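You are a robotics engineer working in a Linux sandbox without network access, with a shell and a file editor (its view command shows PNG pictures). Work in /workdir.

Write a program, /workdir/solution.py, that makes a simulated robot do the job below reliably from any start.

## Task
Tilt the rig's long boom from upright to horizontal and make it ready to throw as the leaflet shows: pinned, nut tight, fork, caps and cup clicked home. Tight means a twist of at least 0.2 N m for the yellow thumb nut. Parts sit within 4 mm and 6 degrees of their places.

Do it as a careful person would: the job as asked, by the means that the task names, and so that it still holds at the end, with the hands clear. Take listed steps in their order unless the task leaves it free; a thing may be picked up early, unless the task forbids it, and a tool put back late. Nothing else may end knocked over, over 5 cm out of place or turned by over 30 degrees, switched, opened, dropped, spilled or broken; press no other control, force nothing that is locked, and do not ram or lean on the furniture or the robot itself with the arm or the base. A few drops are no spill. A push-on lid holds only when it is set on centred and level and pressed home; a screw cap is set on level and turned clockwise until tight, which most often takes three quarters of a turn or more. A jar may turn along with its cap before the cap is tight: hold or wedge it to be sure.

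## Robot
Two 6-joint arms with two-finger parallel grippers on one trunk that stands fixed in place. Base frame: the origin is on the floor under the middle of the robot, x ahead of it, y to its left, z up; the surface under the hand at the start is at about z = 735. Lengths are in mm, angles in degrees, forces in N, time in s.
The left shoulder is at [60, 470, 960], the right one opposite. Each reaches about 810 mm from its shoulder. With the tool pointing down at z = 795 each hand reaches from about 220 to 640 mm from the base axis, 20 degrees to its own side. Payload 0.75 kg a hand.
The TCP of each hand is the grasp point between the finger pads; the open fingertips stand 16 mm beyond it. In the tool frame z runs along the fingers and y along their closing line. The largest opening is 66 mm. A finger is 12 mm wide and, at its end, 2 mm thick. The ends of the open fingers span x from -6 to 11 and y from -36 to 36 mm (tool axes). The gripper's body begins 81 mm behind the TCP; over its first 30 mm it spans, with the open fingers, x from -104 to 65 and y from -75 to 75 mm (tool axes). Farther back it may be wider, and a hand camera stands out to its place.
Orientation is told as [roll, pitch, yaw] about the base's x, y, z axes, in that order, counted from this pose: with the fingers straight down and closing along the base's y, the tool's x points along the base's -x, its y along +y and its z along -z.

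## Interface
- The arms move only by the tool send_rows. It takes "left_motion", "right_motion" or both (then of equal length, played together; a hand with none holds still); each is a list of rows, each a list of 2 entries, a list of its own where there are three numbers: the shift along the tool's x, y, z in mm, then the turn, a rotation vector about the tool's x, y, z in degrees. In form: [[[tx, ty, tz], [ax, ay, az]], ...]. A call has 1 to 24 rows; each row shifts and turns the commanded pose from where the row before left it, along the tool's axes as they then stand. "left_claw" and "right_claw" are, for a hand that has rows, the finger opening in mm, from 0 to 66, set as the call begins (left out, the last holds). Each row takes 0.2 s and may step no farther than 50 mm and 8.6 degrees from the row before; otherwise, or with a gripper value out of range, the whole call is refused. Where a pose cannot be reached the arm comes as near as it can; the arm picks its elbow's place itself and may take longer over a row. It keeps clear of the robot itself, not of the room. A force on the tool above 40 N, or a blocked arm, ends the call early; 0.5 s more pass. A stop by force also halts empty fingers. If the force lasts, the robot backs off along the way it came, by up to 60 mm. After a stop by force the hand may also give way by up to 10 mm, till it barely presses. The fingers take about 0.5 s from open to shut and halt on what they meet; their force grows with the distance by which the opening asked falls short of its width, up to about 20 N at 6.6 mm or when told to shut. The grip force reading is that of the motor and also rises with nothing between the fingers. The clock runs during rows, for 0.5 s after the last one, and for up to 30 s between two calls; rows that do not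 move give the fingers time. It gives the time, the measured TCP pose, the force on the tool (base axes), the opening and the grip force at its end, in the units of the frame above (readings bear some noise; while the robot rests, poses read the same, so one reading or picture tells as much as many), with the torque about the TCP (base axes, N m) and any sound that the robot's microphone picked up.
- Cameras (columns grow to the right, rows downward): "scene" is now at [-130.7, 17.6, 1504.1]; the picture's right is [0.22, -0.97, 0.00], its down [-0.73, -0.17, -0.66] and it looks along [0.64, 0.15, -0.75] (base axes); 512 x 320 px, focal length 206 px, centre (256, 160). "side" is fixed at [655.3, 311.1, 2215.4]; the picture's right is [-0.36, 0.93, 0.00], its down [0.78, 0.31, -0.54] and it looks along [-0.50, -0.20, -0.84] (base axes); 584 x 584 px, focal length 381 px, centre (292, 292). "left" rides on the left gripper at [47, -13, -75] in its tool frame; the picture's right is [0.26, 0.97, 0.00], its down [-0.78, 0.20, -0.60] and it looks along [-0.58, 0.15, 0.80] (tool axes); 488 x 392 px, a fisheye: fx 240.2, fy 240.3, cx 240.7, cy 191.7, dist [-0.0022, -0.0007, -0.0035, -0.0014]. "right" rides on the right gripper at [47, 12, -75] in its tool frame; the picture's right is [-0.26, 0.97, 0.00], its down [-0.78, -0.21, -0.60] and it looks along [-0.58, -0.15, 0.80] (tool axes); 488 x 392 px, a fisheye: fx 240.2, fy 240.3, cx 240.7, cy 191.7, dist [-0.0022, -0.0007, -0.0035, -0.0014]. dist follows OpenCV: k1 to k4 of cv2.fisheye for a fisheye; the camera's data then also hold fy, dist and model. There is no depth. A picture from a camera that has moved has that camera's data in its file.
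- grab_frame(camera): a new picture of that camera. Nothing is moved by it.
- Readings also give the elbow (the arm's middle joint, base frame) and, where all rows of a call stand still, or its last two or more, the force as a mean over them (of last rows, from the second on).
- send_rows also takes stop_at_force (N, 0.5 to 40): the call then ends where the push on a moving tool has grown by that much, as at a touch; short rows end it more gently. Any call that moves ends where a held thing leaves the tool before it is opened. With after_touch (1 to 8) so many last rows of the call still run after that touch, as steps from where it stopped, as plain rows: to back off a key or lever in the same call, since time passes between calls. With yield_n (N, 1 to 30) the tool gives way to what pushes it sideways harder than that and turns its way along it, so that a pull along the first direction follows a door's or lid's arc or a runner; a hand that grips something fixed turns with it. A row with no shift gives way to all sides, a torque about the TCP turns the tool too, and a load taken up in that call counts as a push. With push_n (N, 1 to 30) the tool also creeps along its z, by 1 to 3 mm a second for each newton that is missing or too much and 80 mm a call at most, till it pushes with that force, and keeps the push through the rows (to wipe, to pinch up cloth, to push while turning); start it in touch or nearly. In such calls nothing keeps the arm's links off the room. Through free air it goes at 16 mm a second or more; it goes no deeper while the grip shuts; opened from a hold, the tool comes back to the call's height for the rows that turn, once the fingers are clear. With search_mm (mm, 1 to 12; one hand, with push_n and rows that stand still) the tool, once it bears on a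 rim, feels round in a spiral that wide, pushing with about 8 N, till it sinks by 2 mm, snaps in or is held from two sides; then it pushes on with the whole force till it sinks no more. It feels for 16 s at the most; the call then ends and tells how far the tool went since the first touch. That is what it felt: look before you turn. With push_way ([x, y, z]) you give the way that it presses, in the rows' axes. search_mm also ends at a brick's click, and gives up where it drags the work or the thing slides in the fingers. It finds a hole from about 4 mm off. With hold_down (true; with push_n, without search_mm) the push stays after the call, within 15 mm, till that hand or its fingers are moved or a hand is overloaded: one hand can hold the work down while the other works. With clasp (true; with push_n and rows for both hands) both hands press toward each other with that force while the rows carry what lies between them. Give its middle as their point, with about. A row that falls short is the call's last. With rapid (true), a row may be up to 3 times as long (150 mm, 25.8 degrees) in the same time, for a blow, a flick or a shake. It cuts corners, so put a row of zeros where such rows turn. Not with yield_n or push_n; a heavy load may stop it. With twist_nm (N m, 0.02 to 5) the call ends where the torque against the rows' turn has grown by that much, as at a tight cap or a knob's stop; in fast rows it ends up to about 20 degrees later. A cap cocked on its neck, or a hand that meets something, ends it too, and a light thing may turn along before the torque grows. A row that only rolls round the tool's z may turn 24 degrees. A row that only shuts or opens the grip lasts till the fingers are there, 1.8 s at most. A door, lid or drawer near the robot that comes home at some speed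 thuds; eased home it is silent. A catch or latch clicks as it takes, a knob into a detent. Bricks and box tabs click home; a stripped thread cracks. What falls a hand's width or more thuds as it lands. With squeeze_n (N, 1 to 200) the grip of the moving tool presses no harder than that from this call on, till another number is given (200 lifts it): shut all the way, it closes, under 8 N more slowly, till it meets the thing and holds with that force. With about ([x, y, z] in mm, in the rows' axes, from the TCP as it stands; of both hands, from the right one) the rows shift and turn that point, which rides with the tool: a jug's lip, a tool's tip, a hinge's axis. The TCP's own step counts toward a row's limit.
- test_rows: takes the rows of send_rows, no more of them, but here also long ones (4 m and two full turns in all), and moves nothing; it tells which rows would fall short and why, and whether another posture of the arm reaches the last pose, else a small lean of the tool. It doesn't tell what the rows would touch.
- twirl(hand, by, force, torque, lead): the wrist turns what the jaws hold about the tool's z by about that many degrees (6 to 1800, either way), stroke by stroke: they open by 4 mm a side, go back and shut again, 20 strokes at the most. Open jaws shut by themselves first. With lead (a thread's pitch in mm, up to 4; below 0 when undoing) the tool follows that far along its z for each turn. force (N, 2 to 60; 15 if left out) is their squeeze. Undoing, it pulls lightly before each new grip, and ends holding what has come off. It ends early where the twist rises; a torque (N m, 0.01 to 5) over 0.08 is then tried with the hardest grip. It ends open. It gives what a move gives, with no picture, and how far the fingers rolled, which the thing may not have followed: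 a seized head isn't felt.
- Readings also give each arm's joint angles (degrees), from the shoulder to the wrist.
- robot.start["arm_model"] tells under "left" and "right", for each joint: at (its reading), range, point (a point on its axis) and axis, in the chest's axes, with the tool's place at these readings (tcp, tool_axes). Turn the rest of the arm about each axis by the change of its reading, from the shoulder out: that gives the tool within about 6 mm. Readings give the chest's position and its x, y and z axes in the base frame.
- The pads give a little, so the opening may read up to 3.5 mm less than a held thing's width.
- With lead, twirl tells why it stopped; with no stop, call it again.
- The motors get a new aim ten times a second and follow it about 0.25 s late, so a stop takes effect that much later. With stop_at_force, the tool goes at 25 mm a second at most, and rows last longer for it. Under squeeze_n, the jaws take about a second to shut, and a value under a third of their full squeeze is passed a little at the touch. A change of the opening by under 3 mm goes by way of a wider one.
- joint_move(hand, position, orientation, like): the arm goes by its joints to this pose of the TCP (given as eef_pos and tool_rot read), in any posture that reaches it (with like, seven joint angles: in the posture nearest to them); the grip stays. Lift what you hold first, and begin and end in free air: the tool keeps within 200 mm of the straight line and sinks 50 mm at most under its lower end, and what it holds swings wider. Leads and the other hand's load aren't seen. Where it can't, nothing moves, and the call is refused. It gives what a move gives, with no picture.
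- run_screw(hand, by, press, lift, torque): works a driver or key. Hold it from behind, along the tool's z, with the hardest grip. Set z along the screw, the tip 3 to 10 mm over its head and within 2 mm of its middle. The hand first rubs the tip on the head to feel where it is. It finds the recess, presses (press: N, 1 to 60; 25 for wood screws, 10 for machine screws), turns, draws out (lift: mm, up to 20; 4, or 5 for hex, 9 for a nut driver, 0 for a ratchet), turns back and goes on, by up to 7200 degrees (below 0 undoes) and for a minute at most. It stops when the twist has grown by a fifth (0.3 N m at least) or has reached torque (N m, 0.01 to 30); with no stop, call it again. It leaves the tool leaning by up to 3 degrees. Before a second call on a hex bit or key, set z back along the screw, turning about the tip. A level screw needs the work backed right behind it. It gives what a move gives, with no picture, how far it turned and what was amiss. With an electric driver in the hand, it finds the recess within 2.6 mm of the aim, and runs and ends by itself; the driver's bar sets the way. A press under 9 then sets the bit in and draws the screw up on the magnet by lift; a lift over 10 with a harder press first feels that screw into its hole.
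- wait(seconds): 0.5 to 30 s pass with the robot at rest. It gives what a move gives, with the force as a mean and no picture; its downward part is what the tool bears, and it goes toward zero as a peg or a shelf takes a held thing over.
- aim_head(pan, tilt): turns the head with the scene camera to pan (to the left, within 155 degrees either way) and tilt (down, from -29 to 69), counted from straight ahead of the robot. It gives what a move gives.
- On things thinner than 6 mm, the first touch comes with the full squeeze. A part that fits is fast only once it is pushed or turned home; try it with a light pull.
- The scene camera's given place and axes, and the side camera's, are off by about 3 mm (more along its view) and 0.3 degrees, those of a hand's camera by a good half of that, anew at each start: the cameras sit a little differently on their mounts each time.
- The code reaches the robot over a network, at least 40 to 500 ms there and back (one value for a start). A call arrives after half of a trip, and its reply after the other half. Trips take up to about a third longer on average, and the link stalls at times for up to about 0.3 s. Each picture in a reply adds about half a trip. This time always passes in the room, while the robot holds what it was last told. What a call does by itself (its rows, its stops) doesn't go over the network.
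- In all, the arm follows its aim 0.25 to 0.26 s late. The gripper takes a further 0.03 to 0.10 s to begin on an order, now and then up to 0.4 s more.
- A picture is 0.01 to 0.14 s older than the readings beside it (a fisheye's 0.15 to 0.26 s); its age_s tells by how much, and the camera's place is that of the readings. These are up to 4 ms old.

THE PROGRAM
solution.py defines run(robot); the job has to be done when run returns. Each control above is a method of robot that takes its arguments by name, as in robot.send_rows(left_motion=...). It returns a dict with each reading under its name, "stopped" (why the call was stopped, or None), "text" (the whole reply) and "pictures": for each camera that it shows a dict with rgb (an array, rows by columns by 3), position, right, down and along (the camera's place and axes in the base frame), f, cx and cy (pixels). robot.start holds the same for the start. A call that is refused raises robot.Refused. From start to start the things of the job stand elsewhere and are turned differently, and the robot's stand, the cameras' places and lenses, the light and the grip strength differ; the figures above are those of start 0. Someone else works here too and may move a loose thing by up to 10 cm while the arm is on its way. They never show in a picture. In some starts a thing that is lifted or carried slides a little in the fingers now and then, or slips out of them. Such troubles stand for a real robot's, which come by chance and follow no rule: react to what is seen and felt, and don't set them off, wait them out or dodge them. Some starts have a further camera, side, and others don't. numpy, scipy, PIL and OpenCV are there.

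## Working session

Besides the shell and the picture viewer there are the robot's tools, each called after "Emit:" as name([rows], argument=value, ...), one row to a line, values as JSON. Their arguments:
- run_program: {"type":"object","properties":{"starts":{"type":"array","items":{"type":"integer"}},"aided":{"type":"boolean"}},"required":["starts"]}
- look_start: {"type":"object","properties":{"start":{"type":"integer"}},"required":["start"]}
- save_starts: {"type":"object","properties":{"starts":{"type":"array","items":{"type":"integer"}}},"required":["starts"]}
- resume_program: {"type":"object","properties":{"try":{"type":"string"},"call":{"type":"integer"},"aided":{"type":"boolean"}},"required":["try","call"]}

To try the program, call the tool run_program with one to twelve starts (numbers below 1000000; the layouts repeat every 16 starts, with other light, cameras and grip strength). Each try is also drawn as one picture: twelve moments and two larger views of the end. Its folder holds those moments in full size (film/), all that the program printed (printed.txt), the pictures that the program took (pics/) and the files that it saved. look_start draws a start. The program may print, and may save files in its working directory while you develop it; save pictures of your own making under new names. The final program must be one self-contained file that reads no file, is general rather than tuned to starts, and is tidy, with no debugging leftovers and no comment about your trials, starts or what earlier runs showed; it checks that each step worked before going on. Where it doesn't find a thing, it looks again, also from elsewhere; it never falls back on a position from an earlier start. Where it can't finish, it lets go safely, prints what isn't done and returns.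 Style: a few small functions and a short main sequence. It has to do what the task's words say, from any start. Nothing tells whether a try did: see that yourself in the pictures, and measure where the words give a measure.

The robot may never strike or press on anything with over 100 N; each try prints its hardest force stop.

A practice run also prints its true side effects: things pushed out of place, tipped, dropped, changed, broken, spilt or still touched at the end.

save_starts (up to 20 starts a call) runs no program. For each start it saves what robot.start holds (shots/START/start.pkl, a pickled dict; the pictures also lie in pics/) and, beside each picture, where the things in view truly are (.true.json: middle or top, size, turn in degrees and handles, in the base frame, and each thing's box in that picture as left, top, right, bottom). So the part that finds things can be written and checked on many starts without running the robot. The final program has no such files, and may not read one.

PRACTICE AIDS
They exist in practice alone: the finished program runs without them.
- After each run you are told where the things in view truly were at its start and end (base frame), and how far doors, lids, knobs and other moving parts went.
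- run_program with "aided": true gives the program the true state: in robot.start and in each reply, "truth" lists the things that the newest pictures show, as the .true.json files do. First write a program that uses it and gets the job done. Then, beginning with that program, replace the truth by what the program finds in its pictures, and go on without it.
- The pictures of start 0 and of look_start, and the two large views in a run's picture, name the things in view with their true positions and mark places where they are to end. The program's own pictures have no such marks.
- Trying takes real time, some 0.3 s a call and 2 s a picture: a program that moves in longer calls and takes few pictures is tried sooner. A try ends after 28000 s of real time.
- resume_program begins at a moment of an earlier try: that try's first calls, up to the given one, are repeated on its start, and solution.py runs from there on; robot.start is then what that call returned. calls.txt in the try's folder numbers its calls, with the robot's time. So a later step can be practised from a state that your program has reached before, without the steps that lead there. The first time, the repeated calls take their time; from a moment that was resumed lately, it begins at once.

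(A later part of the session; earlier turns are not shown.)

```bash
cd /workdir/runs; for s in 21 23 30 18; do echo "=== $s"; sed -n '/##### mount cup/,/== end/p' 027_start$s/trace.txt | sed '/== end/q' | sed -n '/TRUE/,$p' | grep 'TRUE\|HEARD\|STOP\|  n \|pinch\|TROUBLE\|refit' | sed "s/^ *n \[[^]]*\]/n/; s/'tilt': 0//g; s/{}//g; s/\.0\b//g; s/  */ /g; s/'//g" | cut -c1-260 | awk '/^n/{printf "%s",$0; next} {print}' ; done | sed 's/cap \[[0-9, -]*, \([0-9]*\)\]/c\1/g; s/boom \[[^]]*\]//; s/TRUE//' | cut -c1-230
```

```text
=== 21
  gripped 35.7 exte [559, -41, 849] c858 c858 cup [557, -106, 892] {tilt: 1}  {handles: [[559, 50, 835]], moves: turns, axis: [-1, 0, 0], pivot: [559, 175, 835], now: -0.1, shut_open: [-8, 58]}
 refit extension [ 0.4 -0.2 0.2 -1.3 -0.7 -0.2] 0.81 0.45 29
 refit extension [ 0.3 -0.1 0.2 -1.3 -0.7 -0.2] 0.93 0.48 38
  lined exte [559, -41, 850] c858 c858 {tilt: 1} cup [559, -107, 882] {tilt: 2}  {handles: [[559, 50, 835]], moves: turns, axis: [-1, 0, 0], pivot: [559, 175, 835], now: 0, shut_open: [-8, 58]}
n [ -0.3 -0.6 -16. ] 2  exte [559, -41, 850] c859 c858 {tilt: 1} cup [559, -108, 879] {tilt: 2}  {handles: [[559, 50, 835]], moves: turns, axis: [-1, 0, 0], pivot: [559, 175, 835], now: 0.1, shut_open: [-8, 58]}
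n [ -1. -0.4 -12.6] 3  exte [559, -41, 850] c859 c859 {tilt: 1} cup [560, -108, 876] {tilt: 2}  {handles: [[559, 50, 835]], moves: turns, axis: [-1, 0, 0], pivot: [559, 175, 835], now: 0.1, shut_open: [-8, 58]}
n [ 0.6 0.5 -8.9] 2  exte [559, -42, 851] c859 c859 {tilt: 1} cup [558, -109, 872] {tilt: 2}  {handles: [[559, 50, 835]], moves: turns, axis: [-1, 0, 0], pivot: [559, 175, 835], now: 0.1, shut_open: [-8, 58]}
n [ 0.4 0.4 -8.2] 3  exte [559, -42, 850] c859 c859 {tilt: 1} cup [558, -109, 871] {tilt: 2}  {handles: [[559, 50, 835]], moves: turns, axis: [-1, 0, 0], pivot: [559, 175, 835], now: 0.1, shut_open: [-8, 58]}
n [ 0.6 0.4 -7.7] 3  exte [559, -42, 850] c859 c858 {tilt: 1} cup [558, -109, 871] {tilt: 2}  {handles: [[559, 50, 835]], moves: turns, axis: [-1, 0, 0], pivot: [559, 175, 835], now: 0.1, shut_open: [-8, 58]}
n [ 0.4 0.5 -7.3] 4  exte [559, -42, 850] c858 c858 {tilt: 1} cup [558, -109, 870] {tilt: 2}  {handles: [[559, 50, 835]], moves: turns, axis: [-1, 0, 0], pivot: [559, 175, 835], now: 0, shut_open: [-8, 58]}
n [ 0.4 0.5 -6.9] 4  exte [559, -42, 850] c858 c858 {tilt: 1} cup [558, -109, 870] {tilt: 2}  {handles: [[559, 50, 835]], moves: turns, axis: [-1, 0, 0], pivot: [559, 175, 835], now: -0, shut_open: [-8, 58]}
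n [-0.3 0.7 -6.5] 5  exte [559, -42, 850] c858 c858 {tilt: 1} cup [559, -109, 870] {tilt: 2}  {handles: [[559, 50, 835]], moves: turns, axis: [-1, 0, 0], pivot: [559, 175, 835], now: -0, shut_open: [-8, 58]}
n [-0.6 0.5 -5.5] 6  exte [559, -42, 849] c858 c858 {tilt: 1} cup [559, -109, 869] {tilt: 2}  {handles: [[559, 50, 835]], moves: turns, axis: [-1, 0, 0], pivot: [559, 175, 835], now: -0.1, shut_open: [-8, 58]}
n [-0.5 0.4 -4.9] 6  exte [559, -42, 849] c858 c858 {tilt: 1} cup [559, -109, 868] {tilt: 2}  {handles: [[559, 50, 835]], moves: turns, axis: [-1, 0, 0], pivot: [559, 175, 835], now: -0.1, shut_open: [-8, 58]}
n [-0.9 0.4 -4.7] 6  exte [559, -42, 849] {tilt: 1} c858 c858 {tilt: 1} cup [559, -109, 868] {tilt: 2}  {handles: [[559, 50, 835]], moves: turns, axis: [-1, 0, 0], pivot: [559, 175, 835], now: -0.2, shut_open: [-8, 58]}
n [-1.6 0.3 -4.5] 7  exte [560, -42, 849] {tilt: 1} c858 c858 {tilt: 1} cup [560, -109, 868] {tilt: 2}  {handles: [[559, 50, 835]], moves: turns, axis: [-1, 0, 0], pivot: [559, 175, 835], now: -0.2, shut_open: [-8, 58]}
 refit cup [ 1.5 0.6 4.2 3.2 -0.7 -0. ] 0.87 1.00 56
  before exte [560, -42, 849] c858 c858 cup [560, -109, 868] {tilt: 3}  {handles: [[559, 50, 835]], moves: turns, axis: [-1, 0, 0], pivot: [559, 175, 835], now: -0.1, shut_open: [-8, 58]}
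> pinch
n [ 5.4 -0.5 1.2] 3n [1.6 1.5 0.4] 4n [-0.2 -1. -1.3] 4n [-0.2 -0.1 -0.5] 1 HEARD right [heard: pop, pop] 0 32.5
  gripped 32.5 exte [559, -42, 851] {tilt: 6} c860 {tilt: 1} c860 {tilt: 2} cup [561, -105, 869] {tilt: 17}  {handles: [[559, 50, 835]], moves: turns, axis: [-1, 0, 0], pivot: [559, 175, 835], now: 0.1, shut_
< pinch None 57s
  after exte [559, -42, 848] {tilt: 5} c859 c861 {tilt: 5} cup [559, -107, 860] {tilt: 9}  {handles: [[559, 50, 835]], moves: turns, axis: [-1, 0, 0], pivot: [559, 175, 835], now: -0.1, shut_open: [-8, 58]}
=== 23
  gripped 36.5 exte [509, -91, 849] c858 c858 cup [510, -155, 890]  {handles: [[509, 0, 835]], moves: turns, axis: [-1, 0, 0], pivot: [509, 125, 835], now: -0.1, shut_open: [-8, 58]}
 refit extension [-0.1 -0.1 0.4 -1.3 -0.6 0.5] 1.11 0.46 41
 refit extension [-0.1 0. 0. -1.3 -0.6 0.5] 1.15 0.52 50
  lined exte [509, -91, 850] c858 {tilt: 1} c858 cup [509, -160, 881] {tilt: 2}  {handles: [[509, 0, 835]], moves: turns, axis: [-1, 0, 0], pivot: [509, 125, 835], now: -0.1, shut_open: [-8, 58]}
n [ 0.4 0.6 -14.6] 3  exte [509, -91, 850] c858 {tilt: 1} c858 cup [510, -159, 878] {tilt: 2}  {handles: [[509, 0, 835]], moves: turns, axis: [-1, 0, 0], pivot: [509, 125, 835], now: -0.1, shut_open: [-8, 58]}
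n [ -0.1 0.2 -11.4] 3  exte [509, -91, 850] c858 {tilt: 1} c858 cup [510, -158, 874] {tilt: 2}  {handles: [[509, 0, 835]], moves: turns, axis: [-1, 0, 0], pivot: [509, 125, 835], now: -0.1, shut_open: [-8, 58]}
n [-0.2 0.1 -8.5] 3  exte [509, -91, 850] c858 {tilt: 1} c858 cup [510, -158, 872] {tilt: 2}  {handles: [[509, 0, 835]], moves: turns, axis: [-1, 0, 0], pivot: [509, 125, 835], now: -0.1, shut_open: [-8, 58]}
n [-0.2 -0.4 -7.7] 4  exte [509, -92, 850] c858 {tilt: 1} c858 cup [510, -158, 871] {tilt: 1}  {handles: [[509, 0, 835]], moves: turns, axis: [-1, 0, 0], pivot: [509, 125, 835], now: -0.1, shut_open: [-8, 58]}
n [ 0.1 -0.4 -6.6] 3  exte [509, -92, 849] c858 {tilt: 1} c858 cup [510, -158, 870] {tilt: 1}  {handles: [[509, 0, 835]], moves: turns, axis: [-1, 0, 0], pivot: [509, 125, 835], now: -0.1, shut_open: [-8, 58]}
n [ 0.2 -0.4 -6.3] 5  exte [509, -92, 849] c858 {tilt: 1} c858 cup [510, -158, 869] {tilt: 1}  {handles: [[509, 0, 835]], moves: turns, axis: [-1, 0, 0], pivot: [509, 125, 835], now: -0.1, shut_open: [-8, 58]}
n [-0.3 -0.1 -5.7] 4  exte [509, -92, 849] c858 {tilt: 1} c858 cup [510, -158, 869] {tilt: 1}  {handles: [[509, 0, 835]], moves: turns, axis: [-1, 0, 0], pivot: [509, 125, 835], now: -0.1, shut_open: [-8, 58]}
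n [-0.2 -0.3 -4.5] 8  exte [509, -92, 849] c858 {tilt: 1} c858 cup [510, -158, 868] {tilt: 1}  {handles: [[509, 0, 835]], moves: turns, axis: [-1, 0, 0], pivot: [509, 125, 835], now: -0.2, shut_open: [-8, 58]}
n [-0.3 -0.3 -4.2] 8  exte [509, -92, 849] {tilt: 1} c858 {tilt: 1} c858 cup [510, -158, 867] {tilt: 1}  {handles: [[509, 0, 835]], moves: turns, axis: [-1, 0, 0], pivot: [509, 125, 835], now: -0.2, shut_open: [-8, 58]}
 refit cup [ 0. 0.9 4. 1.5 -0.3 -0. ] 1.12 1.00 74
  before exte [509, -92, 849] c858 c858 cup [510, -158, 868] {tilt: 1}  {handles: [[509, 0, 835]], moves: turns, axis: [-1, 0, 0], pivot: [509, 125, 835], now: -0.1, shut_open: [-8, 58]}
> pinch
n [ 3.4 -1.1 -1.6] 2n [1.5 0.2 0.1] 4n [-0.4 0.1 0.9] 4 HEARD right [heard: pop, pop] 0 32.7
  gripped 32.7 exte [510, -91, 850] {tilt: 6} c859 {tilt: 2} c859 {tilt: 1} cup [512, -155, 868] {tilt: 18}  {handles: [[509, 0, 835]], moves: turns, axis: [-1, 0, 0], pivot: [509, 125, 835], now: -0.1, shut
< pinch None 56s
  after exte [509, -91, 848] {tilt: 5} c861 {tilt: 5} c859 cup [509, -156, 861] {tilt: 10}  {handles: [[509, 0, 835]], moves: turns, axis: [-1, 0, 0], pivot: [509, 125, 835], now: -0.1, shut_open: [-8, 58]}
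=== 30
  lined exte [509, -41, 849] c858 c858 cup [507, -108, 879] {tilt: 1}  {handles: [[509, 50, 835]], moves: turns, axis: [-1, 0, 0], pivot: [509, 175, 835], now: -0.1, shut_open: [-8, 58]}
n [ 1.2 0.3 -11.5] 2  exte [509, -41, 849] c858 c858 cup [507, -109, 875]  {handles: [[509, 50, 835]], moves: turns, axis: [-1, 0, 0], pivot: [509, 175, 835], now: -0.1, shut_open: [-8, 58]}
n [ 0.8 0.4 -10.2] 3  exte [509, -41, 849] c858 c858 cup [508, -109, 873]  {handles: [[509, 50, 835]], moves: turns, axis: [-1, 0, 0], pivot: [509, 175, 835], now: -0.1, shut_open: [-8, 58]}
n [ 0.2 -0.1 -9.6] 3  exte [509, -41, 849] c858 c858 cup [508, -109, 873] {tilt: 1}  {handles: [[509, 50, 835]], moves: turns, axis: [-1, 0, 0], pivot: [509, 175, 835], now: -0.1, shut_open: [-8, 58]}
n [ 1.1 -0.5 -7. ] 1  exte [510, -42, 849] c858 c858 cup [508, -108, 870] {tilt: 1}  {handles: [[509, 50, 835]], moves: turns, axis: [-1, 0, 0], pivot: [509, 175, 835], now: -0.1, shut_open: [-8, 58]}
n [ 0.7 -0.6 -6.7] 3  exte [510, -42, 849] c858 c858 cup [508, -108, 870]  {handles: [[509, 50, 835]], moves: turns, axis: [-1, 0, 0], pivot: [509, 175, 835], now: -0.1, shut_open: [-8, 58]}
n [-0.1 -0.8 -6.4] 4  exte [510, -42, 849] c858 c858 cup [509, -108, 870] {tilt: 1}  {handles: [[509, 50, 835]], moves: turns, axis: [-1, 0, 0], pivot: [509, 175, 835], now: -0.2, shut_open: [-8, 58]}
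 HEARD right [heard: pop] None 44
n [ 0.2 -0.3 -4.3] 5 heard: pop  exte [510, -42, 849] {tilt: 2} c858 {tilt: 1} c859 cup [508, -108, 868] {tilt: 1}  {handles: [[509, 50, 835]], moves: turns, axis: [-1, 0, 0], pivot: [509, 175, 835], now: -0.1, shut_open: [-8, 58]
n [ 0.3 -0. -3.8] 3  exte [509, -42, 848] {tilt: 4} c858 {tilt: 4} c861 {tilt: 4} cup [508, -109, 866]  {handles: [[509, 50, 835]], moves: turns, axis: [-1, 0, 0], pivot: [509, 175, 835], now: -0.1, shut_open: [-8, 58]}
n [0.9 0.1 0.1] 2  exte [509, -42, 848] {tilt: 5} c858 {tilt: 5} c861 {tilt: 5} cup [508, -109, 863]  {handles: [[509, 50, 835]], moves: turns, axis: [-1, 0, 0], pivot: [509, 175, 835], now: -0.1, shut_open: [-8, 58]}
 refit cup [-3. -1.2 -1.6 2.3 -2. -0. ] 0.44 1.00 4
=== 18
  lined exte [559, -92, 849] c858 c858 cup [561, -162, 879] {tilt: 4}  {handles: [[559, 0, 835]], moves: turns, axis: [-1, 0, 0], pivot: [559, 125, 835], now: -0.1, shut_open: [-8, 58]}
n [ -0.6 0.3 -14.2] 3  exte [559, -92, 849] c858 c858 cup [559, -160, 878] {tilt: 4}  {handles: [[559, 0, 835]], moves: turns, axis: [-1, 0, 0], pivot: [559, 125, 835], now: -0.1, shut_open: [-8, 58]}
n [ 0.1 -0.2 -10.4] 2  exte [559, -92, 849] c858 c858 cup [559, -159, 874] {tilt: 4}  {handles: [[559, 0, 835]], moves: turns, axis: [-1, 0, 0], pivot: [559, 125, 835], now: -0.1, shut_open: [-8, 58]}
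n [ 0.9 -0.4 -8.4] 4  exte [559, -92, 849] c858 c858 cup [558, -159, 872] {tilt: 4}  {handles: [[559, 0, 835]], moves: turns, axis: [-1, 0, 0], pivot: [559, 125, 835], now: -0.1, shut_open: [-8, 58]}
n [ 1.2 -0.6 -7.2] 3  exte [559, -92, 849] c858 c858 cup [558, -159, 871] {tilt: 4}  {handles: [[559, 0, 835]], moves: turns, axis: [-1, 0, 0], pivot: [559, 125, 835], now: -0.1, shut_open: [-8, 58]}
n [ 0.9 -0.1 -6.1] 3  exte [559, -92, 849] c858 c858 cup [558, -159, 870] {tilt: 4}  {handles: [[559, 0, 835]], moves: turns, axis: [-1, 0, 0], pivot: [559, 125, 835], now: -0.1, shut_open: [-8, 58]}
n [-0.4 -1.4 -5.4] 2  exte [559, -92, 849] c858 c858 cup [559, -158, 869] {tilt: 2}  {handles: [[559, 0, 835]], moves: turns, axis: [-1, 0, 0], pivot: [559, 125, 835], now: -0.1, shut_open: [-8, 58]}
n [-0.4 -1.5 -5.6] 1  exte [559, -92, 849] c858 c858 cup [559, -158, 869] {tilt: 3}  {handles: [[559, 0, 835]], moves: turns, axis: [-1, 0, 0], pivot: [559, 125, 835], now: -0.1, shut_open: [-8, 58]}
n [ 0.1 -1.3 -5.5] 0  exte [559, -92, 849] c858 c858 cup [559, -158, 869] {tilt: 2}  {handles: [[559, 0, 835]], moves: turns, axis: [-1, 0, 0], pivot: [559, 125, 835], now: -0.1, shut_open: [-8, 58]}
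n [ 0.2 -1.3 -5.6] -1  exte [559, -92, 849] c858 c858 cup [559, -158, 870] {tilt: 2}  {handles: [[559, 0, 835]], moves: turns, axis: [-1, 0, 0], pivot: [559, 125, 835], now: -0.1, shut_open: [-8, 58]}
n [ 0.7 -1.4 -5.4] -1  exte [559, -92, 849] c858 c858 cup [558, -158, 869] {tilt: 2}  {handles: [[559, 0, 835]], moves: turns, axis: [-1, 0, 0], pivot: [559, 125, 835], now: -0.1, shut_open: [-8, 58]}
n [ 0.5 -1.4 -5.5] -0  exte [559, -92, 849] c858 c858 cup [558, -158, 870] {tilt: 2}  {handles: [[559, 0, 835]], moves: turns, axis: [-1, 0, 0], pivot: [559, 125, 835], now: -0.1, shut_open: [-8, 58]}
n [ 0.6 -1.3 -5.6] -1  exte [559, -92, 849] c858 c858 cup [558, -158, 870] {tilt: 2}  {handles: [[559, 0, 835]], moves: turns, axis: [-1, 0, 0], pivot: [559, 125, 835], now: -0.1, shut_open: [-8, 58]}
n [ 0.6 -1.3 -5.2] 3  exte [559, -92, 849] {tilt: 1} c858 c858 cup [558, -158, 869] {tilt: 2}  {handles: [[559, 0, 835]], moves: turns, axis: [-1, 0, 0], pivot: [559, 125, 835], now: -0.2, shut_open: [-8, 58]}
n [ 0.5 -1.3 -5.1] 4  exte [559, -92, 849] {tilt: 1} c858 c858 cup [558, -158, 869] {tilt: 2}  {handles: [[559, 0, 835]], moves: turns, axis: [-1, 0, 0], pivot: [559, 125, 835], now: -0.2, shut_open: [-8, 58]}
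n [ 0.1 -1.2 -5.3] 4  exte [559, -92, 849] {tilt: 1} c858 c858 cup [559, -158, 869] {tilt: 2}  {handles: [[559, 0, 835]], moves: turns, axis: [-1, 0, 0], pivot: [559, 125, 835], now: -0.2, shut_open: [-8, 58]}
 HEARD right [heard: pop, pop] None 44.7
n [ 0.6 -1.2 -1.3] 2 heard: pop, pop  exte [559, -92, 848] {tilt: 3} c860 {tilt: 3} c858 {tilt: 3} cup [559, -159, 865] {tilt: 2}  {handles: [[559, 0, 835]], moves: turns, axis: [-1, 0, 0], pivot: [559, 125, 835], now: -0.1, shut_
 refit cup [-0.8 0.8 -1.1 1.2 -0.4 -0. ] 1.06 1.00 72
```

```bash
cd /workdir; ls; ls w w/src; wc -l w/src/*.py; cat solution.py; cat w/wrapper.py
```

```text
pics
runs
shots
solution.py
start0
w
w:
P_rig.pkl
__pycache__
base0.py
bundle.py
cam0.py
dev.py
err.pkl
exp.py
hook.py
jd.py
k1.py
kin0.py
lint.py
mod1.py
mod2.py
mont.py
ov.py
pack.py
src
sv.py
t.py
tr.sh
v.py
wrapper.py

w/src:
__pycache__
a_geom.py
b_models.py
c_vision.py
d_arm.py
e_world.py
f_see.py
g_plan.py
h_work.py
   236 w/src/a_geom.py
   177 w/src/b_models.py
   278 w/src/c_vision.py
   311 w/src/d_arm.py
   148 w/src/e_world.py
   293 w/src/f_see.py
   111 w/src/g_plan.py
   486 w/src/h_work.py
  2040 total
import sys; sys.path[:0]=['/workdir/w','/workdir/w/src']
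from exp import *
def run(robot):
    robot=Log(robot)
    cup=lambda arm: arm.held and arm.held.name=='cup' and arm.tool()[2,3]>820
    wrap_method(S.Arm,'nudge',lambda r,dt,c,arm,*a: cup(arm) and tr(robot))
    wrap('line_up',lambda r,dt,c,W,arm,*a: cup(arm) and (tr(robot,'lined'),[a.photo() and overlay(W,a) for a in W.arms if a.body.pose is not None]))
    wrap('pinch',lambda *a: tr(robot,'after'),lambda *a: tr(robot,'before'))
    wrap('grip',lambda r,dt,c,arm,part,w: part.name=='joint' and tr(robot,'gripped %.1f'%arm.opening))
    if start_no()%2==0: S.steadied=lambda *a: contextlib.nullcontext()
    try: S.run(robot)
    finally: robot.save(); say('cpu %.0f'%time.process_time())
import sys; sys.path[:0]=['/workdir/w','/workdir/w/src']
from hook import *
import h_work as S
standard(S)
def run(robot):
    robot=Log(robot)
    try: S.run(robot)
    finally: robot.save(); say('cpu %.0f'%time.process_time())
```

```bash
cd /workdir/w/src; cat h_work.py
```

```text
from g_plan import *


# ---------------------------------------------------------------- handling a part

PADS = shift(PAD, 0, 11)
SLIDES = ((5, 0, 0), (-5, 0, 0), (0, 5, 0), (0, -5, 0), (0, 0, 10), (0, 0, -10))


def nearest(poses, T):
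    """That of the poses which is turned least from T."""
    return poses[np.einsum("nij,ij->n", poses[:, :3, :3], T[:3, :3]).argmax()]


def around(world, T, reach=90):
    """The loose parts near a pose."""
    return [part for part in world.loose() if part.pose is not None and np.linalg.norm(part.middle() - T[:3, 3]) < part.shape.size + reach]


def reach_for(world, arm, part, hold, tool, spare=20):
    """Bring the open fingers round a part, looking on the way."""
    opening = min(part.holds[1][hold] + spare, 66)
    go(world, arm, arm.angles(tool @ shift(z=-50)), opening)
    for back in (22, 8):
        if part not in look(world, arm, around(world, tool), part) and not part.fixed:
            part.lose()
            raise Trouble(f"the {part.name} is not where it was")
        before, tool = tool, nearest(part.pose @ part.twins @ part.holds[0][hold], tool)
        if np.linalg.norm(untwist(inv(before) @ tool) / [8, 8, 8, 15, 15, 15]) > 1:
            raise Trouble(f"the {part.name} has moved")
        path = arm.line(tool @ shift(z=-back))
        if world.room(arm, arm.angles(tool), opening, [part], table=False) < -0.5:
            raise Trouble(f"there is no room round the {part.name}")
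        arm.move(path)
    arm.glide(tool, PADS[:3, 3], tool[:3, 2], [(0, 1.2, 3)])


def grip(arm, part, width):
    """Shut the fingers on a part."""
    arm.send([arm.command] * 5, claw=0)
    if not width - 5 < arm.opening < width + 3:
        let_go(arm, width + 12 - arm.opening)
        raise Trouble(f"the {part.name} is not between the fingers")


def let_go(arm, spare=12, back=45):
    """Open the fingers and draw them back."""
    arm.load = 0.0
    arm.relax()
    if arm.held:
        arm.held.pose, arm.held = arm.tool() @ arm.in_hand, None
    arm.send([arm.command] * 4, claw=np.clip(arm.opening + spare, 0, 66))
    arm.withdraw(-back * arm.tool()[:3, 2])


def square(part, in_hand, hold):
    """The part's pose in the hand once the pads have centred it and lie flat on it."""
    twin = nearest(np.linalg.inv(part.twins @ part.holds[0][hold]), in_hand)
    x = untwist(inv(PADS) @ in_hand @ inv(twin) @ PADS)
    return PADS @ twist(x * [1, 0, 1, 0, 1, 0]) @ inv(PADS) @ twin


def feel(arm):
    """Find in the last picture how the held part sits between the fingers, where it may have slid."""
    view, back, shape = copy.copy(arm.view), inv(arm.lens()), arm.held.shape
    view.fingers = view.fingers[:1]
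    view.__dict__.pop("free", None)

    def fitted(start, spreads, reaches):
        place = lambda x: PADS @ twist(x) @ inv(PADS) @ start
        T = place(fit([(view, shape, lambda x: back @ place(x), lambda x: [])], spreads, reaches=reaches)[0])
        covered = view.outline(shape, view.pose @ back @ T) & view.free
        return judge(view, shape, view.pose @ back @ T, [])[2], np.sum(view.tint(shape.colour)[covered] - 0.5), T

    firm = fitted(arm.gripped, (1.2, 0.5, 1.2, 1.5, 2, 1.5), (8, 5, 3, 2))
    starts = [arm.in_hand] + [PADS @ twist([x, 0, z, 0, a, 0]) @ inv(PADS) @ arm.gripped for x, z, a in SLIDES]
    slid = [fitted(start, (4, 0.5, 4, 1.5, 8, 1.5), (10, 6, 3, 2)) for start in starts]
    likelier = [one for one in slid if one[0] > 1.25 * firm[0] + 3 and one[1] > firm[1]]
    arm.in_hand = max(likelier, key=lambda one: one[0] + one[1] / 30, default=firm)[2]
    arm.aimed()
    return firm, slid


def refit(world, arm, part, T, spreads):
    """The pose near T that a part on the rig has in the last picture, how well that bears it out, and the edges it explains."""
    view, back = arm.view, inv(arm.view.pose)
    blockers = world.blockers(view.pose, carry(T, part.shape.middle), part.shape.size, [part])
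    x = fit([(view, part.shape, lambda x: back @ T @ twist(x), lambda x: blockers)], spreads, reaches=(8, 5, 3, 2))[0]
    return (T @ twist(x), *judge(view, part.shape, T @ twist(x), blockers))


def pick(world, arm, part, hold, tool):
    reach_for(world, arm, part, hold, tool)
    grip(arm, part, part.holds[1][hold])
    arm.in_hand = arm.gripped = square(part, inv(arm.tool()) @ part.pose, hold)
    arm.held, arm.hold, arm.load = part, hold, part.mass
    arm.move(arm.line(moved(arm.tool(), Z * 30)))


def aim(arm, T, tool):
    """The pose of the tool, near this one, that gives the held part the pose T."""
    return nearest(T @ arm.held.twins @ inv(arm.in_hand), tool)


def set_down(world, arm, T, tool):
    """Lay the held part on the table at this pose."""
    part = arm.held
    go(world, arm, arm.angles(moved(aim(arm, T, tool), Z * 30)))
    look(world, arm, around(world, T))
    feel(arm)
    tool = aim(arm, T, tool)
    arm.move(arm.line(moved(tool, Z * 22)))
    arm.move(arm.line(moved(tool, Z * 8)))
    arm.glide(tool, PADS[:3, 3], -Z, [(-2, 3, 3)])
    let_go(arm)
    part.pose = T
    if part not in look(world, arm, [part], part):
        part.lose()


def put_aside(world, arm):
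    """Set the held part down on the nearest handy spot."""
    part, plans = arm.held, []
    for T in itertools.islice(bare_spots(world, part), 40):
        site = Site(world, arm, part, T, spare=12)
        plans.append((common_hold(part, [site], extra=np.where(np.arange(len(site.costs)) == arm.hold, 0, np.inf))[1], site))
    cost, site = min(plans, key=lambda plan: plan[0], default=(np.inf, None))
    if cost == np.inf:
        raise Trouble(f"there is no place for the {part.name}")
    set_down(world, arm, site.pose, site.tool(arm.hold))


def pass_on(world, part, plan):
    _, hold, start, goal = plan
    pick(world, start.arm, part, hold, start.tool(hold))
    set_down(world, start.arm, goal.pose, goal.tool(hold))


def find(world, part):
    survey(world, [part], part.last)
    if part.pose is not None:
        survey(world, [part], merit=0.45, looks=2)
    if part.pose is None:
        raise Trouble(f"the {part.name} is not to be seen")


def fetch(world, part):
    """Take a part in a hold that serves at its seat, by way of the table where need be. Returns the arm and the tool's pose there."""
    for moves in range(4):
        find(world, part)
        seats = seat_sites(world, part)
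        cost, hold, start, goal = direct(part, part.pose, seats)
        plan = relay(world, part, seats) if cost > 2.5 + moves else (np.inf,)
        if hold is not None and cost < plan[0] + 1:
            pick(world, start.arm, part, hold, start.tool(hold))
            return start.arm, goal.tool(hold)
        if plan[0] < np.inf:
            pass_on(world, part, plan)
        else:
            make_room(world, part)
    raise Trouble(f"there is no way to hold the {part.name}")


def make_room(world, part):
    """Move away the loose part that is most in this one's way."""
    def awkwardness(other):
        without = copy.copy(world)
        without.things = [thing for thing in world.things if thing is not other]
        cost = min(common_hold(part, [Site(without, arm, part, part.pose)])[1] for arm in world.arms)
        return min(cost, 20) + (np.linalg.norm(other.middle() - part.middle()) - other.shape.size) / 30

    for other in sorted((other for other in around(world, part.pose, 200) if other is not part), key=awkwardness):
        plan = relay(world, other, seat_sites(world.foreseen(other), other))
        if plan[0] < np.inf:
            return pass_on(world, other, plan)
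    raise Trouble(f"the {part.name} is out of reach")


# ---------------------------------------------------------------- fitting a part to the rig

def sight_extension(world, arm):
    """Find in the last picture how the extension lies within its play on the boom."""
    extension = world.parts[2]
    seat = world.seat(extension)[0]
    seen = refit(world, arm, extension, seat, (0.7, 0.7, 1.5, 2, 1, 1.5))[0]
    level = seat @ turn(Z * untwist(inv(seat) @ seen)[5])
    extension.pose = moved(level, (carry(seen, PEG + 8 * Z) - carry(level, PEG + 8 * Z)) * [1, 1, 0])


def line_up(world, arm, tool):
    """Hold the part just before its seat, true to the way in and with the joints set going that way. Returns the tool's pose at home."""
    part = arm.held
    for tried in range(4):
        look(world, arm)
        feel(arm)
        if part.name == "cup":
            sight_extension(world, arm)
        seat, way, length = world.seat(part)
        tool = aim(arm, seat, tool)
        miss = arm.miss(tool, carry(arm.in_hand, part.nose))
        if tried and np.linalg.norm(untwist(inv(arm.tool()) @ tool)[3:]) < 1.3 + 0.3 * tried and np.linalg.norm(np.cross(miss, way)) < 2 + tried:
            break
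        arm.move(arm.line(moved(tool, -way * (length + 22))))
        arm.move(arm.line(moved(tool, -way * (length + 10))))
    return tool


def lead_in(world, arm, tool):
    """Slide the lined-up part into its seat till it is home, or all but its click. Returns whether it got there."""
    part, snaps, (_, way, length) = arm.held, arm.snaps, world.seat(arm.held)
    nose = carry(arm.in_hand, part.nose)
    if part.name == "ball":
        arm.glide(tool, nose, way, [(2.5, 1, 2)], 4)
        return arm.miss(tool, nose) @ way < 8
    if part.name == "cup":
        arm.glide(tool, nose, way, [(length + 1.5, 0.45, 3), (length - 3.5, 0.6, 1.5), (2, 3, 2)], 6)
        return True
    if arm.glide(tool, nose, way, [(length + 1.5, 0.45, 3), (length - 3.5, 0.6, 1.5)]):
        miss, short = arm.miss(tool, nose), 2 if part.name in CLICKING else 0.8
        if arm.snaps > snaps or arm.glide(moved(tool, way * (miss @ way) - miss), nose, way, [(short, 3, 4)], 10 if part.name == "extension" else 7):
            return True
    if part.name in ("fork", "disc") and not arm.seek(way):
        return arm.snaps > snaps
    return arm.miss(tool, nose) @ way < (2.8 if part.name in ("fork", "pin", "extension", "disc") else 1.5)


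def insert(world, arm, tool):
    """Bring the held part home in its seat. Where it meets the rim, draw back, look again and aim a little aside."""
    part, snaps, pops, (_, way, length) = arm.held, arm.snaps, arm.pops, world.seat(arm.held)
    for tried in range(9):
        aside = between(Z, way)[:3, :3] @ spin(2, 137.5 * tried) @ X * 0.55 * np.sqrt(tried)
        with contextlib.suppress(Trouble):
            tool = line_up(world, arm, tool)
            if lead_in(world, arm, moved(tool, aside)):
                if part.name in ("fork", "cap") and arm.snaps == snaps:
                    arm.press(carry(arm.in_hand, part.nose), way)
                return
        if arm.snaps > snaps or arm.lost_hold():
            return
        arm.withdraw(-way * (length + 16 - arm.miss(tool, carry(arm.in_hand, part.nose)) @ way))
        arm.anchor()
        if arm.pops > pops or (part.name == "pin" and world.tilt > 0.9):
            break
    raise Trouble(f"the {part.name} does not go in")


def check(world, arm, part, least):
    """Look whether a part sits at its seat."""
    look(world, arm)
    _, quality, shown, _ = refit(world, arm, part, part.pose, (0.7, 0.7, 1, 2, 1, 1))
    if quality < least and shown > 0.3:
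        part.lose()
        raise Trouble(f"the {part.name} is not on the rig")


def grip_on_rig(world, arm, part, width):
    try:
        grip(arm, part, width)
    except Trouble:
        if part in world.parts:
            check(world, arm, part, 0.4)
        raise


@contextlib.contextmanager
def holding(world, part, arms, lift=0.0):
    """For a while, one of these arms has something on the rig between its fingers, which have room to go down by lift."""
    sites = [Site(world, arm, part, part.pose, -lift * Z, 16) for arm in arms]
    hold, _, site = min(((*common_hold(part, [site], 20, leanings(part)), site) for site in sites), key=lambda plan: plan[1])
    if hold is None:
        raise Trouble(f"the {part.name} on the rig is out of reach")
    reach_for(world, site.arm, part, hold, site.tool(hold), 16)
    grip_on_rig(world, site.arm, part, part.holds[1][hold])
    try:
        yield site.arm
    finally:
        let_go(site.arm, 16)


@contextlib.contextmanager
def staying(arm):
    """For a while, this arm stays where it is, and the other keeps clear of it."""
    arm.body.pose = arm.tool()
    try:
        yield
    finally:
        arm.body.pose = None


@contextlib.contextmanager
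def clamped(world, arm):
    """For a while, the other arm clamps the inner cap to the boom: a push at the extension's far end would prise it off."""
    helper, clamp = world.arms[arm.sign < 0], joint(36)
    clamp.pose = world.boom.pose @ shift(0, -148, 12)
    arm.body.pose = arm.tool()
    try:
        with holding(world, clamp, [helper]):
            arm.body.pose = None
            helper.relax()
            with staying(helper):
                yield
    finally:
        with staying(arm):
            park(world, helper)


def steadied(world, arm, part):
    return clamped(world, arm) if part.name == "cup" else contextlib.nullcontext()


# ---------------------------------------------------------------- the leaflet's steps

def mount(world, part):
    """Fetch a part and fit it. Its click, or else a look, tells that it is home."""
    arm, tool = fetch(world, part)
    snaps, (seat, way, length) = arm.snaps, world.seat(part)
    go(world, arm, arm.angles(moved(aim(arm, seat, tool), -way * (length + 20))))
    with steadied(world, arm, part):
        insert(world, arm, tool)
        lost = arm.lost_hold()
        arm.held, part.pose, part.fixed = None, world.seat(part)[0], True
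        let_go(arm)
    if part.name in ("cap", "cup") or part is world.parts[8]:
        world.set_boom(PLAY[part.name == "disc"])
    if arm.snaps == snaps:
        check(world, arm, part, 0.7 if lost else 0.4)
    elif part.name == "cap":
        look(world, arm)
        sight_extension(world, arm)
    if part.name == "cup" and arm.snaps == snaps and world.unsnapped() == 1:
        pinch(world, part)


def pinch(world, part):
    """Squeeze a cap or the cup onto its peg from above and below, so that nothing bends; the boom's play takes up the rest."""
    width, place = (34, (0, 21.5, 7)) if part.name == "cup" else (36, (0, 0, -4))
    spot = joint(width)
    spot.pose = world.boom_at(np.mean(PLAY)) @ inv(world.boom.pose) @ part.pose @ pose(place)
    with holding(world, spot, world.arms) as arm:
        arm.call("wait", seconds=1)


def click_home(world):
    """Press the parts on the rig that should click, till no click is missing or all have proved to be home."""
    fork = world.parts[0]
    for part in world.parts[3:6]:
        if world.unsnapped() > 0 and part.fixed:
            pinch(world, part)
    if world.unsnapped() > 0:
        with holding(world, fork, world.arms, 3) as arm:
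            arm.press(PADS[:3, 3], -Z)
    world.silent += world.unsnapped()


def gauge_boom(world):
    """Look whether the boom is tilted as far as believed, and if not, how far."""
    arm = inspect(world, carry(world.rig.pose, world.rig.shape.points[::12] * [1, 1, 0] + 100 * Z), world.arms)
    back = inv(arm.view.pose)

    def explained(tilt):
        local = back @ world.boom_at(tilt)
        trace = Trace(arm.view, world.boom.shape, local, [(world.rig.shape, back @ world.rig.pose, 0)], 2)
        return (trace.share(local) - 0.3) * trace.weight.sum()

    tilt = max(np.arange(0, 60, 0.5), key=explained)
    if abs(tilt - world.tilt) > 1.5:
        world.set_boom(tilt)


def lower_boom(world):
    boom, plans = world.boom, []
    for arm in world.arms:
        sites = [Site(world, arm, boom, world.boom_at(tilt), 0 * Z) for tilt in np.linspace(world.tilt, 0, 4)]
        plans.append((*common_hold(boom, sites, 30), arm))
    hold, _, arm = min(plans, key=lambda plan: plan[1])
    if hold is None:
        raise Trouble("the boom is out of reach")
    reach_for(world, arm, boom, hold, boom.pose @ boom.holds[0][hold])
    grip(arm, boom, boom.holds[1][hold])
    held, tilts = inv(boom.pose) @ arm.tool(), np.linspace(world.tilt, 0, 21)
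    with contextlib.suppress(Trouble):
        for stretch in np.split(tilts[1:], 4):
            arm.follow([arm.angles(world.boom_at(tilt) @ held) for tilt in stretch], 10)
        arm.glide(moved(world.boom_at(0) @ held, -3 * Z), PADS[:3, 3], -Z, [(0, 3, 2)])
    world.set_boom(min(tilts, key=lambda tilt: np.linalg.norm(arm.miss(world.boom_at(tilt) @ held, PADS[:3, 3]))))
    let_go(arm, 18)
    gauge_boom(world)


def astride(arm, nut):
    """The tool's pose for turning the nut: on its axis, clear of the discs, with the wrist wound right back."""
    T = nut.pose @ shift(z=22.5) @ turn(X * 180)
    return arm.tool(np.r_[arm.angles(T)[:5], -150]) @ shift(x=-2)


def tighten(world):
    """Turn the nut down its thread, stroke by stroke, till in a fresh grip it resists with more than the twist asked for."""
    nut = world.parts[9]
    seat, way, _ = world.seat(nut)
    nut.pose = moved(seat, way * THREAD)
    arm = min(world.arms, key=lambda arm: strain(arm.angles(astride(arm, nut))))
    for _ in range(12):
        go(world, arm, arm.angles(moved(astride(arm, nut), -way * 27)), 42)
        look(world, arm)
        tool = astride(arm, nut)
        for back in (16, 7):
            arm.move(arm.line(moved(tool, -way * back)))
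        arm.glide(tool, PADS[:3, 3], way, [(0, 1.2, 3)])
        grip_on_rig(world, arm, nut, 25)
        with contextlib.suppress(Trouble):
            arm.relax(3 * way)
            world.tight = arm.wring() > 0.26
            if not world.tight:
                arm.send(np.linspace(arm.command, np.r_[arm.command[:5], 150], 38), twist_nm=0.35)
                arm.glide(moved(arm.tool(), way * (arm.miss(tool, PADS[:3, 3]) @ way)), PADS[:3, 3], way, [(1.5, 3, 2)], 4)
        arm.adrift = True
        let_go(arm, 16, 25)
        if world.tight:
            return
    raise Trouble("the nut does not get tight")


def bring_forward(world, part):
    """Move a part to the front if the lowered boom would put it out of reach."""
    find(world, part)
    later = world.foreseen(part)
    seats = seat_sites(later, part)
    cost = direct(part, part.pose, seats)[0]
    if cost > 3:
        now, cost = relay(world, part, seats), min(cost - 1, relay(later, part, seats)[0])
        if now[0] + 1 < cost:
            pass_on(world, part, now)
        elif cost == np.inf:
            make_room(world, part)
            raise Trouble(f"the {part.name} was hemmed in")


def unfinished(world):
    """What is still to do, in the leaflet's order: a name, the step and its arguments."""
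    steps = [(not part.fixed, f"fit the {part.name}", mount, part) for part in world.parts]
    steps.insert(1, (world.tilt > 0.9 and not world.parts[1].fixed, "lower the boom", lower_boom))
    steps.insert(-1, (not world.tight, "tighten the nut", tighten))
    steps.insert(0, (world.unsnapped() > 0, "click every part home", click_home))
    return [tuple(step) for undone, *step in steps if undone]


def empty_hands(world):
    for arm in world.arms:
        if arm.held and arm.lost_hold():
            part = arm.held
            let_go(arm)
            part.lose()
        elif arm.held:
            put_aside(world, arm)


def attempt(world, step, *things):
    """Try a step, beginning with empty hands. Returns whether it went without a mishap."""
    try:
        empty_hands(world)
        step(world, *things)
    except (Trouble, ValueError, cv2.error) as trouble:
        print(f"Mishap: {trouble}.")
        return False
    return True


def stand_back(world):
    for arm in world.arms:
        park(world, arm)


def run(robot):
    try:
        world = begin(robot)
    except Trouble as trouble:
        print(f"Nothing is done: {trouble}.")
        return
    for part in world.parts[1:]:
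        any(attempt(world, bring_forward, part) for _ in range(3))
    tries = collections.Counter()
    while (steps := unfinished(world)) and tries[steps[0]] < 6:
        tries[steps[0]] += 1
        attempt(world, *steps[0][1:])
    any(attempt(world, stand_back) for _ in range(3))
    print("Not done: " + ", ".join(name for name, *_ in steps) + "." if steps else "The boom is ready to throw.")
```

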